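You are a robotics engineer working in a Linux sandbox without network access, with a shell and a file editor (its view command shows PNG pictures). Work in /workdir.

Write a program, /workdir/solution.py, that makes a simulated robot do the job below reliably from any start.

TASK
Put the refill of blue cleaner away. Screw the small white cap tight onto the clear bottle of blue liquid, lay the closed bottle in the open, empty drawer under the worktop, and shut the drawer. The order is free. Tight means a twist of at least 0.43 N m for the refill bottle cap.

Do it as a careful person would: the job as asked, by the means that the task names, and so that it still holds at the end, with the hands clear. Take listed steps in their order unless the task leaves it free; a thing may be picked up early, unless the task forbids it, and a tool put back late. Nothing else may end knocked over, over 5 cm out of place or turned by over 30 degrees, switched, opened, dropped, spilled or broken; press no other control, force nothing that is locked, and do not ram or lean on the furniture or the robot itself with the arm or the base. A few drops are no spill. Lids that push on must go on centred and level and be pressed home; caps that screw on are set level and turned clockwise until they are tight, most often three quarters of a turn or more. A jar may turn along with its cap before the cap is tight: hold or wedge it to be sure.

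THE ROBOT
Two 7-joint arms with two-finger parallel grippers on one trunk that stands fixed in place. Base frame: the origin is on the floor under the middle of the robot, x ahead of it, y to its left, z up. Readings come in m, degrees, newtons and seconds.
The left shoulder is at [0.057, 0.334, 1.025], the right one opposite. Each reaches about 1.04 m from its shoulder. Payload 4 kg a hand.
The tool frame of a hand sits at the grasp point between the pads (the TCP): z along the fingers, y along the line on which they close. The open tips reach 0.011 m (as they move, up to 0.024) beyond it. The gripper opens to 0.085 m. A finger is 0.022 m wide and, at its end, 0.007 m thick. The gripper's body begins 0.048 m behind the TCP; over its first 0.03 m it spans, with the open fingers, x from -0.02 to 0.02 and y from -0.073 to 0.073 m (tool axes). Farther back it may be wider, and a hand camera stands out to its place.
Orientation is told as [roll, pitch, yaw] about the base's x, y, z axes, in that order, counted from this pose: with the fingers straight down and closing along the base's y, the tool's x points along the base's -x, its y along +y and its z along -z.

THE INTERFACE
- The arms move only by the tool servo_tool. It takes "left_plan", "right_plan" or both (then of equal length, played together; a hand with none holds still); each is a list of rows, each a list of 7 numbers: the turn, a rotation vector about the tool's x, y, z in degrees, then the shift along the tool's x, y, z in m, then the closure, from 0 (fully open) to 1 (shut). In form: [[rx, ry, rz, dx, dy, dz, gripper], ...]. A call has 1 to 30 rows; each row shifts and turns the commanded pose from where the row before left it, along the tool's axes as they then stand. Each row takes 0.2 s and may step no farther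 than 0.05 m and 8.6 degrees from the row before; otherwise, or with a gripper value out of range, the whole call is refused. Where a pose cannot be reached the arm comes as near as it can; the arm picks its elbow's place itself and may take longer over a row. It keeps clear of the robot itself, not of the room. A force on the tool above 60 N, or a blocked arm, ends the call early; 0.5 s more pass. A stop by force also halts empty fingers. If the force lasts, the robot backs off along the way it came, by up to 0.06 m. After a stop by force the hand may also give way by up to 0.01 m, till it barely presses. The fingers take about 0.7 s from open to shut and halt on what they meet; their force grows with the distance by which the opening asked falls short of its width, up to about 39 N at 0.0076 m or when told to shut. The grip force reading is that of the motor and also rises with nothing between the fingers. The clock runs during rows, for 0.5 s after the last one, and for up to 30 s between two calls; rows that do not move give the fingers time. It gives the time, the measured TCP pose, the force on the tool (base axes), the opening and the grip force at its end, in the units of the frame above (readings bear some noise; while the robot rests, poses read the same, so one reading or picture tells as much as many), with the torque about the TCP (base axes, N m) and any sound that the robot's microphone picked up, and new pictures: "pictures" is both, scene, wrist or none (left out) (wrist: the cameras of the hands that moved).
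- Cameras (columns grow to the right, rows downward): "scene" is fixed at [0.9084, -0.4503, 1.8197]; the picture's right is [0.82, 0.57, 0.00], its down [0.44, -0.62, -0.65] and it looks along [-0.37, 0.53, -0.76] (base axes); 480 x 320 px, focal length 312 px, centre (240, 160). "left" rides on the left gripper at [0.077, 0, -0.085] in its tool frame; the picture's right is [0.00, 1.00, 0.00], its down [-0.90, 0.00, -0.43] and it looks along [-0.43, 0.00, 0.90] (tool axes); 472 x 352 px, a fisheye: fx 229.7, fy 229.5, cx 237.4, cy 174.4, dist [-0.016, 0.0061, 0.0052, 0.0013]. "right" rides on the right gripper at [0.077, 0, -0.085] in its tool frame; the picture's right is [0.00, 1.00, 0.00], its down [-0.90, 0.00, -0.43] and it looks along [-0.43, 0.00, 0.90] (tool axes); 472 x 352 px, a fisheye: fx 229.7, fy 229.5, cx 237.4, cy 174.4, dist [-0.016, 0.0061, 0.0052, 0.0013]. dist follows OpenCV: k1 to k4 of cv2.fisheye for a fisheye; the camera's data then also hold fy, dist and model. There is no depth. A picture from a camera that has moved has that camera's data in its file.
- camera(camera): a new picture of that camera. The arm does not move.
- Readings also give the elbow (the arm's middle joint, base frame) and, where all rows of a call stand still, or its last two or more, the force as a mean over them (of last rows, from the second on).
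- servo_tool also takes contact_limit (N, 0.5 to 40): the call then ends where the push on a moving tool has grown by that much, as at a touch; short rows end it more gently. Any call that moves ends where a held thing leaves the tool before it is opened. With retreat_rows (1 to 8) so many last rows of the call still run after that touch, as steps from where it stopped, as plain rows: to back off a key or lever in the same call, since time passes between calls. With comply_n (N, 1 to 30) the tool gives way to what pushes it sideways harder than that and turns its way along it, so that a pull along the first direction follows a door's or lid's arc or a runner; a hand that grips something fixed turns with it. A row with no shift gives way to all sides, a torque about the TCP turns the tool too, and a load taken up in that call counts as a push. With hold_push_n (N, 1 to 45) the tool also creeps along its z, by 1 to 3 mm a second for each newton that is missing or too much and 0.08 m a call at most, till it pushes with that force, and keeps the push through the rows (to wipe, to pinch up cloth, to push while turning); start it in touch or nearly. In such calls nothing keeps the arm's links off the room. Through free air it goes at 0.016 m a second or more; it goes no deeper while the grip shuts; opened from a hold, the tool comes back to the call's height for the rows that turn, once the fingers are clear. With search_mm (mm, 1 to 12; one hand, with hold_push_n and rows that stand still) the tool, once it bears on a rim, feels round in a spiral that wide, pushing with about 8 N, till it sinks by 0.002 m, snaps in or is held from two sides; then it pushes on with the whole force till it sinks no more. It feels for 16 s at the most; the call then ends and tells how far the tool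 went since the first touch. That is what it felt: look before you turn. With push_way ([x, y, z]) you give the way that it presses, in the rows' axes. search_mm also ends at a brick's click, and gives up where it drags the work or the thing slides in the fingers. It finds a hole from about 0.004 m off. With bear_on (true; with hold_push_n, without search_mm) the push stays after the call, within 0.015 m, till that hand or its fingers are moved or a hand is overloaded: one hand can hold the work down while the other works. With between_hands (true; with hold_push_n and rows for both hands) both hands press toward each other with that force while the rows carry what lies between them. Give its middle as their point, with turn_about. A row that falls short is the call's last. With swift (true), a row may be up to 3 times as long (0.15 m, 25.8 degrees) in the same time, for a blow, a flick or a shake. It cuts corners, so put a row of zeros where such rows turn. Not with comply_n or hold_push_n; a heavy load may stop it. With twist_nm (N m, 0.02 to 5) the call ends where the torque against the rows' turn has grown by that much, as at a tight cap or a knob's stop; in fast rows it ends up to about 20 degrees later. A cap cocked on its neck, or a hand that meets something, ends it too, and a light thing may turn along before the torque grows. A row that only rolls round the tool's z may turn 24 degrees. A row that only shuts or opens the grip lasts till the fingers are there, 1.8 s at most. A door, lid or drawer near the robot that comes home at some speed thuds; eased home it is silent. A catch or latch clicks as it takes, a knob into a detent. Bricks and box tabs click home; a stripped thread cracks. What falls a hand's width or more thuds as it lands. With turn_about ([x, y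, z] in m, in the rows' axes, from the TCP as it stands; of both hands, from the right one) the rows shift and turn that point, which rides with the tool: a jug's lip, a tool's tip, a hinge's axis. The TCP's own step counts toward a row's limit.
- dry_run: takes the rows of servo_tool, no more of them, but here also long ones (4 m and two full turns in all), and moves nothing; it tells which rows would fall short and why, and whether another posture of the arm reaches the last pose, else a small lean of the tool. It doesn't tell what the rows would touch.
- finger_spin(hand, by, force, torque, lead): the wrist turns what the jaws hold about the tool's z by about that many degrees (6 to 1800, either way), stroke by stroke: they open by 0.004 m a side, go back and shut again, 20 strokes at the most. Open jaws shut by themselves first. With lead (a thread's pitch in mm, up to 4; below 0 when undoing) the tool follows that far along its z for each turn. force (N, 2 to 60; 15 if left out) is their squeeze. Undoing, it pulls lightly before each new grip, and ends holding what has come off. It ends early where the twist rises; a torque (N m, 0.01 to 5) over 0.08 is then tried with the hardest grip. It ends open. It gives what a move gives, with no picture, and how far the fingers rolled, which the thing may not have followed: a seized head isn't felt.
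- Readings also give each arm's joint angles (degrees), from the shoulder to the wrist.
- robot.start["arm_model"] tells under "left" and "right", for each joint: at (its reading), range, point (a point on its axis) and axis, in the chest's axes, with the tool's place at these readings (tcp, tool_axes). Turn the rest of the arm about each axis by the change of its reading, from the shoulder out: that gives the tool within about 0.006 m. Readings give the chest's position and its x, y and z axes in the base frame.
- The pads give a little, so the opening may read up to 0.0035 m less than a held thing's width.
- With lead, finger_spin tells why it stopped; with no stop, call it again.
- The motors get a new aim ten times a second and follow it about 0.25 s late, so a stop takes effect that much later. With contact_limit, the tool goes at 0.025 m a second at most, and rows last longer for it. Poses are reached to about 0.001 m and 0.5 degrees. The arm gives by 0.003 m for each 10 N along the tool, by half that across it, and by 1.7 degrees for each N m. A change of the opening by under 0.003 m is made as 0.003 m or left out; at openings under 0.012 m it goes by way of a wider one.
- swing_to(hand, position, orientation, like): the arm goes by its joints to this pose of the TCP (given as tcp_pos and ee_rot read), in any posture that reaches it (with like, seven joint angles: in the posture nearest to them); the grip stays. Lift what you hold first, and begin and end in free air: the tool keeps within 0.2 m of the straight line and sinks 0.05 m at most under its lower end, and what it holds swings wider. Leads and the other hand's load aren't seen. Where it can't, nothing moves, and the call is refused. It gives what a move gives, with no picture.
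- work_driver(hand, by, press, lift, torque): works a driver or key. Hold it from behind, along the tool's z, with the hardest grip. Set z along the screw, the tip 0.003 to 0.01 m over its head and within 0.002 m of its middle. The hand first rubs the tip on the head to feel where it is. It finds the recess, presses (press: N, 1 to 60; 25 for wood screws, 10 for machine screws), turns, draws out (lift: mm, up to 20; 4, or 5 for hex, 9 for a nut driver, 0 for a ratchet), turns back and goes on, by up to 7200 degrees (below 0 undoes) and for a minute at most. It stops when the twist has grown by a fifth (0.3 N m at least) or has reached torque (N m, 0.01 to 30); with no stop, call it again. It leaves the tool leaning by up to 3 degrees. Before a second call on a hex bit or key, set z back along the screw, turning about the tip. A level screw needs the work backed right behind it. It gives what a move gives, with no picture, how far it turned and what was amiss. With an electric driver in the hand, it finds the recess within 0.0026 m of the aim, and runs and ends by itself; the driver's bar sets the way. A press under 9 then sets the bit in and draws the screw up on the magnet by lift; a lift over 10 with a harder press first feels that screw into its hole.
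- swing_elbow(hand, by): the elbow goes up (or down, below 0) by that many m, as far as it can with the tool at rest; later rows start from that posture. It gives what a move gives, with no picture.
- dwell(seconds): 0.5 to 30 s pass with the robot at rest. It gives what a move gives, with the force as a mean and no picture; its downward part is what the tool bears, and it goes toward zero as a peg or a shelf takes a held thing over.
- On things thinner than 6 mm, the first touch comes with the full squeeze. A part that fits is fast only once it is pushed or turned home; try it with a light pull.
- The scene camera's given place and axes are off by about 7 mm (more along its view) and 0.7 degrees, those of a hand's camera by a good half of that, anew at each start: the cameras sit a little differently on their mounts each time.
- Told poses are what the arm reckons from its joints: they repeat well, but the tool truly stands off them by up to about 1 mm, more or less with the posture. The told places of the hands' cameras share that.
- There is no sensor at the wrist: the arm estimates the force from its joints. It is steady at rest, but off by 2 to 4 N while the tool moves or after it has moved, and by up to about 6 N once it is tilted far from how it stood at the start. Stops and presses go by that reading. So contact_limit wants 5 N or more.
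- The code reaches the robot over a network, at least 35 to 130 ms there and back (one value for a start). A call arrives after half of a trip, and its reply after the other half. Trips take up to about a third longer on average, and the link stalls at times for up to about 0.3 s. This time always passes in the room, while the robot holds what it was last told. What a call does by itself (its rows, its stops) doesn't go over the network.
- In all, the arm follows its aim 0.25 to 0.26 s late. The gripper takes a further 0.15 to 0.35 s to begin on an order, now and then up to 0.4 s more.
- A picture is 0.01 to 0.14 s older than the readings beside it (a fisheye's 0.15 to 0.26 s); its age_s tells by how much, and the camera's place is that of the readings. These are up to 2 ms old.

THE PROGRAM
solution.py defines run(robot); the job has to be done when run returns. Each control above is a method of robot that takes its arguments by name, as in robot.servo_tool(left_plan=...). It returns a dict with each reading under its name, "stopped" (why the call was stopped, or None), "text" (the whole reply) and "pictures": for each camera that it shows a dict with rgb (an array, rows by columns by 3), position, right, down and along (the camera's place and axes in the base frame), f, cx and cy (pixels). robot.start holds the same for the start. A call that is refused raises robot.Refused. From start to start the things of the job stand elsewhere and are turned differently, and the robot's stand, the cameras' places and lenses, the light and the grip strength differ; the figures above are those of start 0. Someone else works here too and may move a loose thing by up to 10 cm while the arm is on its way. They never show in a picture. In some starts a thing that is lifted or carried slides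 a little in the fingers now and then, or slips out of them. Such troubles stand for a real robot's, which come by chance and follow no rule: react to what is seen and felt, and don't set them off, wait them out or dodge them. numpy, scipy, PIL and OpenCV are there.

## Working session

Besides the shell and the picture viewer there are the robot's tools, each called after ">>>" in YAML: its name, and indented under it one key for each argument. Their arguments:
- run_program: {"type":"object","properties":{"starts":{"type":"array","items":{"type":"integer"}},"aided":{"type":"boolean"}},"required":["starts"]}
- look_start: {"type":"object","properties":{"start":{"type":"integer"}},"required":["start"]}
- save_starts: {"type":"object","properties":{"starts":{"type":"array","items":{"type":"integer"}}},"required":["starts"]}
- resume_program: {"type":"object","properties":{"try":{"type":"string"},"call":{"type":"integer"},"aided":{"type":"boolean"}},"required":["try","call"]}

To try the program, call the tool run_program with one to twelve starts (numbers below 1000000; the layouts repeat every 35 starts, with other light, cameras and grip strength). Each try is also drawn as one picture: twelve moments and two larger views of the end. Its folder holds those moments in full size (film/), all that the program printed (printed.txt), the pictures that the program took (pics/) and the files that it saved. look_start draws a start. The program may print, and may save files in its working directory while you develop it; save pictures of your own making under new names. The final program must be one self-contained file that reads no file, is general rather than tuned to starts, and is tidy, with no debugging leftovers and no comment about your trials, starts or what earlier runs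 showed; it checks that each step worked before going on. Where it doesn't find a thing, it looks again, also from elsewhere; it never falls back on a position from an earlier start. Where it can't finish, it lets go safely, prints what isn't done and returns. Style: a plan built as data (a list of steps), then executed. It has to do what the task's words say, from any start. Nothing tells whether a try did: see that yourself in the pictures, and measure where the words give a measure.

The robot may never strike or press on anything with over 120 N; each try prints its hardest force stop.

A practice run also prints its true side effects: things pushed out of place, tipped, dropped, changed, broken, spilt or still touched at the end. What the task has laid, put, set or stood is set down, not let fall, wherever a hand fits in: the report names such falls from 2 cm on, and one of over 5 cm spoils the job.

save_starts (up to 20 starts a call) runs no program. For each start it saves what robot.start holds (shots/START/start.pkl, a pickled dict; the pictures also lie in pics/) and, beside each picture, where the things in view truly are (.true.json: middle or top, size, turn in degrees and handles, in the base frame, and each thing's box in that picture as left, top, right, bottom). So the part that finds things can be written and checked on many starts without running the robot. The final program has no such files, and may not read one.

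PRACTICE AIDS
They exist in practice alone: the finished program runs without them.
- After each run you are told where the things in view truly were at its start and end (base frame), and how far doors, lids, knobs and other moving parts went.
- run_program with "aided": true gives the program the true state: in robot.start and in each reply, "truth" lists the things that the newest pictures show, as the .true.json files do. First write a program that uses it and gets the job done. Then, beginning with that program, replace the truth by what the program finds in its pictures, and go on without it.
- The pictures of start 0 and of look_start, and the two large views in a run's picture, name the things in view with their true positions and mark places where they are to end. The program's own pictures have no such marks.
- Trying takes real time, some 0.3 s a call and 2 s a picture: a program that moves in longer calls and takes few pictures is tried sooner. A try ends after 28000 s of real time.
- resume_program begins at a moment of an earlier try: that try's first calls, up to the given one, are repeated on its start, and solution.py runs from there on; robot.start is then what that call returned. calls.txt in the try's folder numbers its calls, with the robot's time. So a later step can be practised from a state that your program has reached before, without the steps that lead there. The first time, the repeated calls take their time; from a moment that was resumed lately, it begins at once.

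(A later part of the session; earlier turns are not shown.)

View /workdir/dev/m1.png

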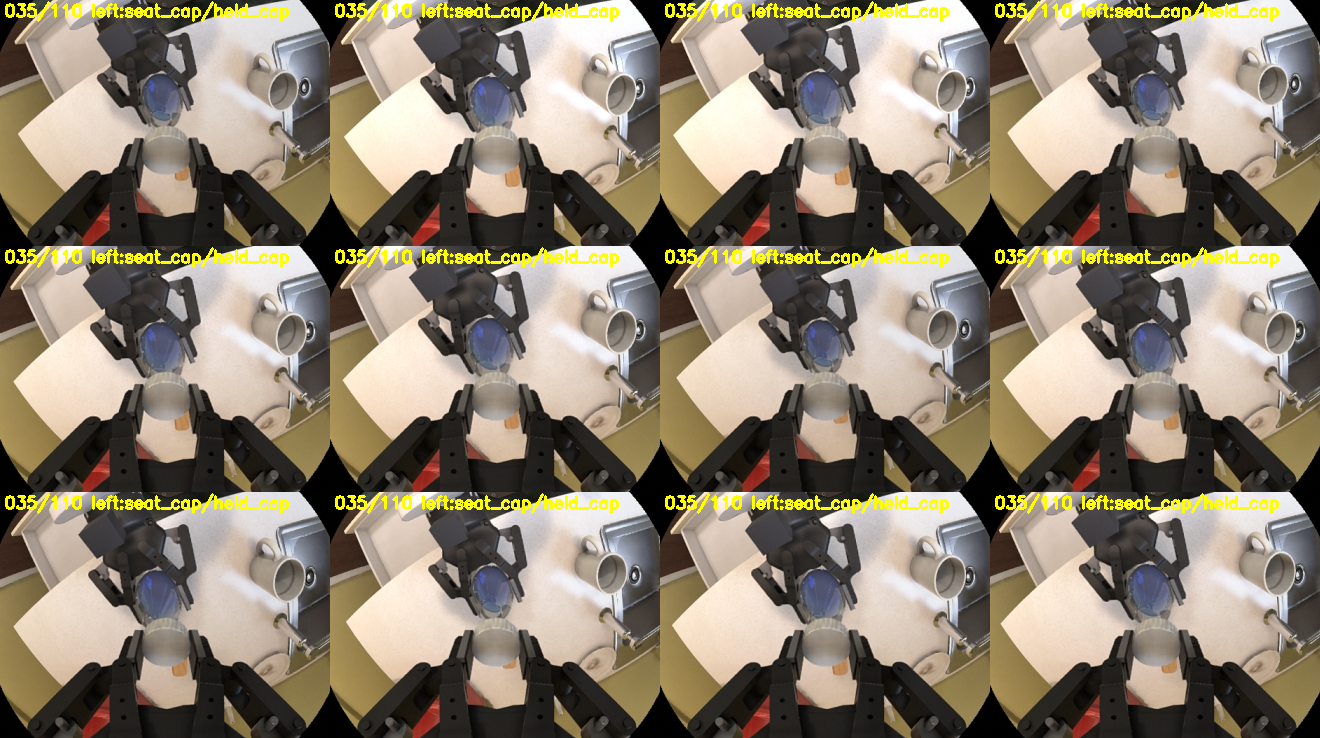

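```bash
cd /workdir && cat -n dev/final.py | sed -n 1,430p
```

```text
     1	"""Cap the refill bottle, lay it in the open drawer and shut the drawer.
     2	
     3	The left hand takes the cap from above.  The right hand takes the bottle from the
     4	side, stands it where both hands reach, holds it while the cap is screwed on, lays
     5	it in the drawer and pushes the drawer shut.  Things are found by fitting their
     6	outlines to the pictures.  Lengths are in m, angles in degrees, forces in N.
     7	"""
     8	import warnings
     9	from collections import Counter, namedtuple
    10	
    11	import cv2
    12	import numpy as np
    13	from scipy.spatial.transform import Rotation
    14	
    15	UP = np.array([0.0, 0.0, 1.0])
    16	LEVEL = np.eye(3)[:2]
    17	
    18	# The robot; its hand as balls (x, y, z, radius) in the tool frame.
    19	UPPER_ARM, FOREARM, HAND = 0.421, 0.314, 0.3095
    20	FULL_OPENING = 0.085
    21	HAND_SHAPE = np.array([[0, 0.05, -0.05, 0.025], [0, -0.05, -0.05, 0.025], [0, 0, -0.11, 0.045],
    22	                       [0, 0, -0.17, 0.047], [0.077, 0, -0.095, 0.035]])
    23	
    24	# The furniture and the things; the bottle's profile as (radius, height).
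    25	WORKTOP, DRAWER_FLOOR = 0.91, 0.622
    26	CAP_RADIUS, CAP_HEIGHT, CAP_OVERLAP = 0.0193, 0.016, 0.009
    27	BOTTLE_RADIUS, BOTTLE_HEIGHT = 0.0365, 0.192
    28	BOTTLE_PROFILE = [(0.0365, 0.005), (0.0365, 0.06), (0.0365, 0.127), (0.0295, 0.149), (0.0137, 0.171), (0.0137, 0.192)]
    29	MOUTH = WORKTOP + BOTTLE_HEIGHT
    30	
    31	# How the job is done.
    32	CLEAR = MOUTH + 0.048                   # the left hand passes over the bottle at this height
    33	CAP_IN_HAND = 0.017                     # the held cap's middle lies so far beyond the TCP
    34	HIGH_GRIP, LOW_GRIP = 0.107, 0.068      # heights on the bottle: to keep it upright, to tip it
    35	CAP_WIDTHS, BOTTLE_WIDTHS = (0.033, 0.044), (0.05, 0.075)
    36	SNUG, ENOUGH, AMPLE = 0.5, 0.55, 0.85   # twists in N m, with room for the error of the arm's reading
    37	LEAST_TURN = 200                        # a cap that stops sooner sits askew
    38	WAITING = (0.59, WORKTOP + 0.14)        # the right hand's distance from its shoulder, and its height
    39	LOOKOUTS = [(-20, 0.5), (0, 0.42), (-38, 0.5), (-10, 0.58)]     # the left hand's azimuth and distance
    40	SIDE_LOOKS = [0, 8, 16, 4, 12]          # the right hand's turn to the left from where it waits
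    41	ATTEMPTS = 6
    42	
    43	
    44	class Setback(Exception):
    45	    """A step did not work."""
    46	
    47	
    48	# ---------------------------------------------------------------- geometry
    49	
    50	def heading(azimuth):
    51	    return np.array([np.cos(np.radians(azimuth)), np.sin(np.radians(azimuth)), 0.0])
    52	
    53	
    54	def azimuth_of(vector):
    55	    return float(np.degrees(np.arctan2(vector[1], vector[0])))
    56	
    57	
    58	def at_height(point, z):
    59	    return np.array([point[0], point[1], z])
    60	
    61	
    62	def gap(a, b):
    63	    """Distance between two points as seen from above."""
    64	    return float(np.hypot(a[0] - b[0], a[1] - b[1]))
    65	
    66	
    67	def turn(axis, degrees):
    68	    return Rotation.from_rotvec(np.radians(degrees) * np.asarray(axis)).as_matrix()
    69	
    70	
    71	def pointing(azimuth, dip):
    72	    """Tool axes with the fingers along an azimuth, dipped, and the camera on top."""
    73	    return turn(UP, azimuth) @ turn([0, 1, 0], 90 + dip) @ turn(UP, 180)
    74	
    75	
    76	FINGERS_DOWN = pointing(180, 90)
    77	
    78	
    79	def room(poses, bottle):
    80	    """The least distance between a hand in these poses and the standing bottle."""
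    81	    balls = np.array([place + HAND_SHAPE[:, :3] @ axes.T - bottle for place, axes in poses])
    82	    radii, heights = np.transpose(BOTTLE_PROFILE)
    83	    z = np.linspace(0, BOTTLE_HEIGHT, 25)
    84	    aside = np.maximum(np.hypot(balls[..., :1], balls[..., 1:2]) - np.interp(z, heights, radii), 0)
    85	    return float((np.hypot(aside, balls[..., 2:] - z) - HAND_SHAPE[:, 3:]).min())
    86	
    87	
    88	# ---------------------------------------------------------------- seeing
    89	
    90	class View:
    91	    """A picture together with the camera that took it."""
    92	
    93	    def __init__(self, picture, correction=0.0):
    94	        self.colours = cv2.GaussianBlur(np.float32(picture["rgb"]), (0, 0), 0.8)
    95	        self.axes = np.column_stack([picture["right"], picture["down"], picture["along"]])
    96	        self.eye = np.array(picture["position"]) + correction
    97	        self.focal = np.array([picture["f"], picture.get("fy", picture["f"])])
    98	        self.centre = np.array([picture["cx"], picture["cy"]])
    99	        self.fisheye = [*picture["dist"][::-1], 1.0] if picture.get("model") == "fisheye" else None
   100	
   101	    def project(self, points):
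   102	        local = (points - self.eye) @ self.axes
   103	        radius = np.maximum(np.hypot(local[..., 0], local[..., 1]), 1e-9)
   104	        if self.fisheye is None:
   105	            scale = 1 / np.maximum(local[..., 2], 1e-3)
   106	        else:
   107	            angle = np.arctan2(radius, local[..., 2])
   108	            scale = angle * np.polyval(self.fisheye, angle ** 2) / radius
   109	        return local[..., :2] * scale[..., None] * self.focal + self.centre
   110	
   111	    def read(self, pixels):
   112	        """Colours at pixels; NaN outside the picture."""
   113	        flat = np.float32(pixels.reshape(len(pixels), -1, 2))
   114	        colours = cv2.remap(self.colours, flat, None, cv2.INTER_LINEAR, borderValue=(np.nan,) * 4)
   115	        return colours.reshape(pixels.shape[:-1] + (3,))
   116	
   117	    def steps(self, strokes, reach=1.0):
   118	        """Colour step across strokes (rows of points): their left side less their right, as seen."""
   119	        pixels = self.project(strokes)
   120	        middles, ways = (pixels[..., 1:, :] + pixels[..., :-1, :]) / 2, np.diff(pixels, axis=-2)
   121	        left = reach * ways[..., ::-1] * [1, -1] / np.maximum(np.linalg.norm(ways, axis=-1, keepdims=True), 1e-9)
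   122	        return np.nan_to_num(self.read(middles + left) - self.read(middles - left)).mean(axis=-2)
   123	
   124	    def edges(self, strokes):
   125	        """The same, less what a smooth gradient would give."""
   126	        return self.steps(strokes, 1.2) - self.steps(strokes, 3.6) / 3
   127	
   128	
   129	def best_place(merit, near, ways, spans, grain, finest=0.0002):
   130	    """The place with the highest merit within the spans along the given ways; and that merit."""
   131	    spans = np.array(spans, float)
   132	    while True:
   133	        grid = np.meshgrid(*[np.arange(-span, span + grain / 2, grain) for span in spans])
   134	        places = near + np.stack(grid, -1).reshape(-1, len(spans)) @ np.array(ways)
   135	        merits = np.concatenate([merit(part) for part in np.array_split(places, len(places) // 2000 + 1)])
   136	        near = places[merits.argmax()]
   137	        if grain <= finest:
   138	            return near, float(merits.max())
   139	        spans, grain = np.minimum(spans, grain * 4 / 3), grain / 3
   140	
   141	
   142	def found(thing, least, place, merit):
   143	    if merit < least:
   144	        raise Setback(f"{thing} is not to be seen where it was looked for")
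   145	    return place
   146	
   147	
   148	def soften(strength, half):
   149	    return strength / (strength + half)
   150	
   151	
   152	def ring(radius, z, first=0.0, last=360.0, strokes=16, points=3):
   153	    """A level circle or arc as strokes that have its inside on their left, seen from above."""
   154	    angles = np.radians(first + (last - first) * (np.arange(strokes)[:, None] + np.linspace(0, 1, points)) / strokes)
   155	    return np.stack([radius * np.cos(angles), radius * np.sin(angles), np.full_like(angles, z)], -1)
   156	
   157	
   158	def outline_merit(view, places, strokes):
   159	    return soften(np.linalg.norm(view.edges(places[:, None, None] + strokes), axis=-1), 10.0).mean(-1)
   160	
   161	
   162	def camera_error(shots):
   163	    """How far a hand's camera sits from its told place (tool axes), by its open fingertips."""
   164	    corners = np.array([(0.008, 0.0426, 0.011), (0, 0.0426, 0.011), (-0.008, 0.0426, 0.011),
   165	                        (-0.011, 0.0426, 0.008), (-0.011, 0.0426, -0.006), (-0.011, 0.0426, -0.02)])
   166	    tips = np.array([np.linspace(corners[i], corners[i + 1], 8)[::-side] * [1, side, 1]
   167	                     for side in (1, -1) for i in (0, 1, 3, 4)])
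   168	
   169	    def merit(errors):
   170	        steps = [view.steps(place + (tips - errors[:, None, None]) @ axes.T) for view, place, axes in shots]
   171	        return np.sqrt(np.maximum(np.mean(steps, -1), 0)).mean((0, 2))
   172	    return best_place(merit, np.zeros(3), np.eye(3), [0.012] * 3, 0.0015)[0]
   173	
   174	
   175	def find_edge(view):
   176	    """The worktop's front edge: the way into the worktop, and the distance from the robot."""
   177	    def merit(lines):
   178	        inward = np.column_stack([np.cos(2 * lines[:, 0]), np.sin(2 * lines[:, 0]), 0 * lines[:, 0]])
   179	        along = np.cross(inward, UP)
   180	        middle = lines[:, 1:] * inward + (along @ view.eye)[:, None] * along + WORKTOP * UP
   181	        marks = (np.arange(-6, 6)[:, None] + np.linspace(0, 1, 4)) * 0.07
   182	        steps = view.steps(middle[:, None, None] + marks[..., None] * along[:, None, None], 2.0).mean(-1)
   183	        return soften(np.maximum(steps, 0), 60.0).mean(-1)
   184	    half_angle, distance = found("the worktop's edge", 0.25,
   185	                                 *best_place(merit, np.array([0, 0.6]), np.eye(2), [0.8, 0.35], 0.004, 0.0005))
   186	    return heading(np.degrees(2 * half_angle)), distance
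   187	
   188	
   189	def find_drawer(views, inward, distance):
   190	    """The floor's point under the middle of the open drawer's front, by the top edges of front and sides."""
   191	    frame = np.array([inward, np.cross(inward, UP), UP])
   192	    lines = [((depth, -0.224, 0.735), (depth, 0.224, 0.735)) for depth in (0.0, 0.019)]
   193	    lines += [((0.04, side, 0.707), (0.3, side, 0.707)) for side in (-0.192, -0.18, 0.18, 0.192)]
   194	    strokes = np.array([np.linspace(a, b, 16) for a, b in lines]).reshape(-1, 4, 3) @ frame
   195	
   196	    def merit(places):
   197	        return np.mean([outline_merit(view, places, strokes) for view in views], 0)
   198	    near = np.array([distance - 0.35, 0.3, 0.0]) @ frame
   199	    return found("the open drawer", 0.5, *best_place(merit, near, frame[:2], [0.12, 0.6], 0.004, 0.001))
   200	
   201	
   202	def disc_merit(view, places):
   203	    """How much the picture shows the cap's top at each place: plain and light, its rim sharp but for glare."""
   204	    rim, inside = ring(CAP_RADIUS, CAP_HEIGHT), ring(0.55 * CAP_RADIUS, CAP_HEIGHT, strokes=8)
   205	    steps = view.edges(places[:, None, None] + rim).mean(-1)
   206	    sharp = soften(np.maximum(steps, -0.6 * steps), 5.0)
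   207	    glare = view.read(view.project(places[:, None] + rim[:, 1])).mean(-1) > 248
   208	    weaker_half = np.sort(np.maximum(sharp, glare * sharp.mean(-1, keepdims=True)))[:, :8]
   209	    pattern = np.linalg.norm(view.steps(places[:, None, None] + inside, 1.2), axis=-1)
   210	    return weaker_half.mean(-1) - soften(pattern, 12.0).mean(-1)
   211	
   212	
   213	def wall_merit(view, places):
   214	    """The same for its wall, seen from the side: darker than the plain top and the plain worktop round it."""
   215	    toward = (view.eye - places) * [1, 1, 0]
   216	    toward /= np.linalg.norm(toward, axis=-1, keepdims=True)
   217	    frames = np.stack([toward, np.cross(UP, toward), np.broadcast_to(UP, toward.shape)], 1)
   218	    parts = [ring(CAP_RADIUS, CAP_HEIGHT / 2, -50, 75, 5, 1), ring(0.45 * CAP_RADIUS, CAP_HEIGHT, strokes=6, points=1),
   219	             np.vstack([ring(0.031, 0.0, -90, 120, 7, 1), ring(0.031, CAP_HEIGHT, 120, 270, 5, 1)])]
   220	    wall, top, around = (view.read(view.project(places[:, None] + part[:, 0] @ frames)) for part in parts)
   221	    shade = np.maximum(np.minimum(top.mean((1, 2)), around.mean((1, 2))) - wall.mean((1, 2)), 0)
   222	    pattern = np.sqrt((wall.var(1) / 2 + top.var(1) + around.var(1)).mean(-1))
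   223	    return np.nan_to_num(soften(shade, pattern + 6) ** 3)
   224	
   225	
   226	def spot_cap(above, aside, grid):
   227	    """The cap's rough place on a grid over the worktop, by two cameras that need not quite agree."""
   228	    total = 0.0
   229	    for merit, view in ((disc_merit, above), (wall_merit, aside)):
   230	        merits = np.maximum([merit(view, row) for row in grid], 0)
   231	        total += cv2.dilate(merits, cv2.getStructuringElement(cv2.MORPH_ELLIPSE, (11, 11)))
   232	    total = cv2.GaussianBlur(total, (0, 0), 2)
   233	    return found("the cap", 0.3, grid.reshape(-1, 3)[total.argmax()], total.max())
   234	
   235	
   236	def find_cap(view, near):
   237	    """The cap on the worktop under the hand."""
   238	    return found("the cap", 0.16, *best_place(lambda places: disc_merit(view, places), near, LEVEL, [0.02, 0.02],
   239	                                              (view.eye[2] - WORKTOP) / 220, 0.0004))
   240	
   241	
   242	def fit_cap(view, near, ways, spans):
   243	    """The middle of the lower rim of a level cap close under the camera."""
   244	    front = azimuth_of(view.eye - near)
   245	    strokes = np.vstack([ring(CAP_RADIUS, CAP_HEIGHT, points=4), ring(CAP_RADIUS, 0.0, front - 50, front + 50, 4, 4)])
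   246	    return found("the cap", 0.35, *best_place(lambda places: outline_merit(view, places, strokes),
   247	                                              near, ways, spans, 0.0007))
   248	
   249	
   250	def blueness(colours):
   251	    return np.nan_to_num(colours[..., 2] - colours[..., :2].max(-1))
   252	
   253	
   254	def blue_merit(view, places):
   255	    """How much the picture shows a column of blue as wide as the bottle at each place."""
   256	    side = np.cross(UP, places - view.eye)
   257	    side /= np.linalg.norm(side, axis=-1, keepdims=True)
   258	    across, z = np.meshgrid([-0.055, -0.022, 0.0, 0.022, 0.055], [0.012, 0.04, 0.07, 0.105])
   259	    points = places[:, None, None] + across[..., None] * side[:, None, None] + z[..., None] * UP
   260	    blue = np.clip((blueness(view.read(view.project(points))) - 6) / 25, 0, 1)
   261	    return blue[..., 1:4].mean((1, 2)) - blue[..., ::4].mean((1, 2))
   262	
   263	
   264	def find_bottle(views, near, ways, spans):
   265	    """The foot of the standing bottle, roughly, by its blue liquid."""
   266	    return found("the bottle", 0.3, *best_place(lambda places: sum(blue_merit(view, places) for view in views),
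   267	                                                near, ways, spans, 0.008, 0.003))
   268	
   269	
   270	def fit_bottle(view, near, span):
   271	    """The foot of the standing bottle, by its flanks and the near rim of its base."""
   272	    toward = at_height(view.eye - near, 0.0)
   273	    distance, front = np.linalg.norm(toward), azimuth_of(toward)
   274	    strokes = list(ring(BOTTLE_RADIUS - 0.0015, 0.001, front - 70, front + 70, 4, 6))
   275	    for low, high in zip(BOTTLE_PROFILE, BOTTLE_PROFILE[1:]):
   276	        radius, z = np.linspace(low, high, 14)[1:-1].reshape(2, 6, 2).transpose(2, 0, 1)
   277	        slope = (high[0] - low[0]) / (high[1] - low[1])
   278	        cosine = np.clip((radius + slope * (view.eye[2] - WORKTOP - z)) / distance, -1, 1)[..., None]
   279	        for side in (1, -1):
   280	            normal = (cosine * toward + side * np.sqrt(1 - cosine ** 2) * np.cross(UP, toward)) / distance
   281	            strokes.extend(radius[..., None] * normal + z[..., None] * UP)
   282	
   283	    def merit(places):
   284	        return outline_merit(view, places, np.array(strokes)) * (blue_merit(view, places) > 0.1)
   285	    return found("the bottle", 0.35, *best_place(merit, near, LEVEL, [span, span], 0.001))
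   286	
   287	
   288	# ---------------------------------------------------------------- moving
   289	
   290	class Arm:
   291	    """One arm with its gripper and camera."""
   292	
   293	    def __init__(self, robot, side, readings):
   294	        self.robot, self.side, self.readings = robot, side, readings
   295	        joints = np.array(robot.start["arm_model"][side]["point"])
   296	        chest_axes = np.array(robot.start["chest axes"])
   297	        self.shoulder = robot.start["chest position"] + at_height(joints[0], joints[1][2]) @ chest_axes
   298	        self.closure = 0.0
   299	        self.shots, self.camera_error = [], np.zeros(3)
   300	
   301	    @property
   302	    def place(self):
   303	        return np.array(self.readings[f"{self.side}_tcp_pos"], float)
   304	
   305	    @property
   306	    def axes(self):
   307	        return Rotation.from_euler("xyz", self.readings[f"{self.side}_ee_rot"], degrees=True).as_matrix() @ FINGERS_DOWN
   308	
   309	    def holds(self, widths):
   310	        return self.closure == 1.0 and widths[0] < self.readings[f"{self.side}_width"] < widths[1]
   311	
   312	    def bearing(self, point):
   313	        return azimuth_of(point - self.shoulder)
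   314	
   315	    def out(self, azimuth, distance, z):
   316	        return at_height(self.shoulder + distance * heading(azimuth), z)
   317	
   318	    def look(self, calibrate=False):
   319	        """A new picture; to calibrate the camera by it, the fingers must be wide open."""
   320	        picture = self.robot.camera(camera=self.side)["pictures"][self.side]
   321	        if calibrate:
   322	            self.shots.append((View(picture), self.place, self.axes))
   323	            self.camera_error = camera_error(self.shots[-3:])
   324	        return View(picture, self.axes @ self.camera_error)
   325	
   326	    def call(self, control, **arguments):
   327	        reply = getattr(self.robot, control)(**arguments)
   328	        self.readings.update({"heard": None, **reply})
   329	        return reply
   330	
   331	    def play(self, rows, **options):
   332	        """Run rows; returns why they were stopped, or None."""
   333	        for first in range(0, len(rows), 30):
   334	            plan = {f"{self.side}_plan": rows[first:first + 30]}
   335	            stopped = self.call("servo_tool", **plan, **options)["stopped"]
   336	            if stopped:
   337	                return stopped
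   338	        return None
   339	
   340	    def glide(self, place, axes=None, step=0.03, **options):
   341	        """Go straight toward a pose; returns why the arm was stopped, or None."""
   342	        start = self.axes
   343	        shift = place - self.place
   344	        twist = np.zeros(3) if axes is None else Rotation.from_matrix(start.T @ axes).as_rotvec(degrees=True)
   345	        count = int(max(np.linalg.norm(shift) / step, np.linalg.norm(twist) / 4)) + 1
   346	        rows = [[*twist / count, *shift / count @ start @ turn(twist, i / count), self.closure] for i in range(count)]
   347	        return self.play(np.array(rows).tolist(), **options)
   348	
   349	    def move(self, place, axes=None, **options):
   350	        """Go straight to a pose through free air."""
   351	        self.arrive(place, self.glide(place, axes, **options))
   352	
   353	    def sweep(self, azimuth, distance, z):
   354	        """Go round the shoulder, the hand level and pointing outward, no nearer than the elbow allows."""
   355	        here = [self.bearing(self.place), gap(self.place, self.shoulder), self.place[2]]
   356	        legs = int(abs(azimuth - here[0]) / 15) + 1
   357	        for waypoint in np.linspace(here, [azimuth, max(distance, 0.575), z], legs + 1)[1:]:
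   358	            self.move(self.out(*waypoint), pointing(waypoint[0], 0))
   359	
   360	    def touch(self, place, force):
   361	        """Go slowly toward a place, until the hand or what it holds meets something."""
   362	        if not self.glide(place, step=0.003, contact_limit=force):
   363	            raise Setback(f"the {self.side} hand met nothing where it should have")
   364	
   365	    def arrive(self, place, stopped):
   366	        if stopped or np.linalg.norm(self.place - place) > 0.008:
   367	            raise Setback(f"the {self.side} hand did not get there ({stopped or 'out of reach'})")
   368	
   369	    def posture(self, place, axes):
   370	        """Joint angles for a pose, elbow up; None where the arm is too short or too long for it."""
   371	        wrist = place - HAND * axes[:, 2] - self.shoulder
   372	        cosine = (wrist @ wrist - UPPER_ARM ** 2 - FOREARM ** 2) / (2 * UPPER_ARM * FOREARM)
   373	        if not -0.81 < cosine < 0.96:
   374	            return None
   375	        elbow = np.arccos(cosine)
   376	        lift = (np.arctan2(np.hypot(*wrist[:2]), wrist[2])
   377	                - np.arctan2(FOREARM * np.sin(elbow), UPPER_ARM + FOREARM * cosine))
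   378	        forearm = turn(UP, azimuth_of(wrist)) @ turn([0, 1, 0], np.degrees(lift + elbow))
   379	        with warnings.catch_warnings(action="ignore"):
   380	            twist, bend, roll = Rotation.from_matrix(forearm.T @ axes @ turn(UP, 180)).as_euler("ZYZ", degrees=True)
   381	        if axes[2, 2] > -0.6:
   382	            twist, bend, roll = twist % 360 - 180, -bend, roll % 360 - 180
   383	        mirror = 1 if self.side == "left" else -1
   384	        return [-mirror * azimuth_of(wrist), np.degrees(lift), 0.0, np.degrees(elbow),
   385	                mirror * twist, bend, mirror * roll]
   386	
   387	    def reaches(self, place, axes):
   388	        joints = self.posture(place, axes)
   389	        return joints is not None and abs(joints[5]) < 114 and abs(joints[6]) < 165
   390	
   391	    def from_above(self, place, yaw):
   392	        """The pose at a place with level jaws and the fingers as steep as the arm allows, or None."""
   393	        leaning = (pointing(yaw, 90 + lean) for lean in sorted(range(-45, 46, 3), key=abs))
   394	        return next(((place, axes) for axes in leaning if self.reaches(place, axes)), None)
   395	
   396	    def swing(self, place, axes):
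   397	        """Go by the joints to a pose in free air."""
   398	        with warnings.catch_warnings(action="ignore"):
   399	            angles = Rotation.from_matrix(axes @ FINGERS_DOWN.T).as_euler("xyz", degrees=True)
   400	        joints = self.posture(place, axes)
   401	        if joints is None:
   402	            raise Setback(f"the {self.side} hand cannot reach that far")
   403	        reply = self.call("swing_to", hand=self.side, position=place.tolist(), orientation=angles.tolist(),
   404	                          like=[float(angle) for angle in joints])
   405	        self.arrive(place, reply["stopped"])
   406	
   407	    def twist(self):
   408	        """The torque against a clockwise turn, in N m."""
   409	        return float(-self.axes[:, 2] @ self.readings[f"{self.side}_torque"])
   410	
   411	    def wring(self, twist):
   412	        """Turn clockwise in small steps, until this twist is felt or for 45 degrees; returns the most felt."""
   413	        offset, most = max(self.twist(), 0.0), 0.0
   414	        for _ in range(15):
   415	            self.play([[0.0, 0.0, 3.0, 0.0, 0.0, 0.0, self.closure]])
   416	            most = max(most, self.twist() - offset)
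   417	            if most >= twist:
   418	                break
   419	        return most
   420	
   421	    def grip(self, opening):
   422	        self.closure = 1.0 - opening / FULL_OPENING
   423	        self.play([[0.0] * 6 + [self.closure]])
   424	
   425	
   426	# ---------------------------------------------------------------- the job
   427	
   428	class Job:
   429	    """What is known of the scene and of the work so far, and the steps of the job."""
   430	
```

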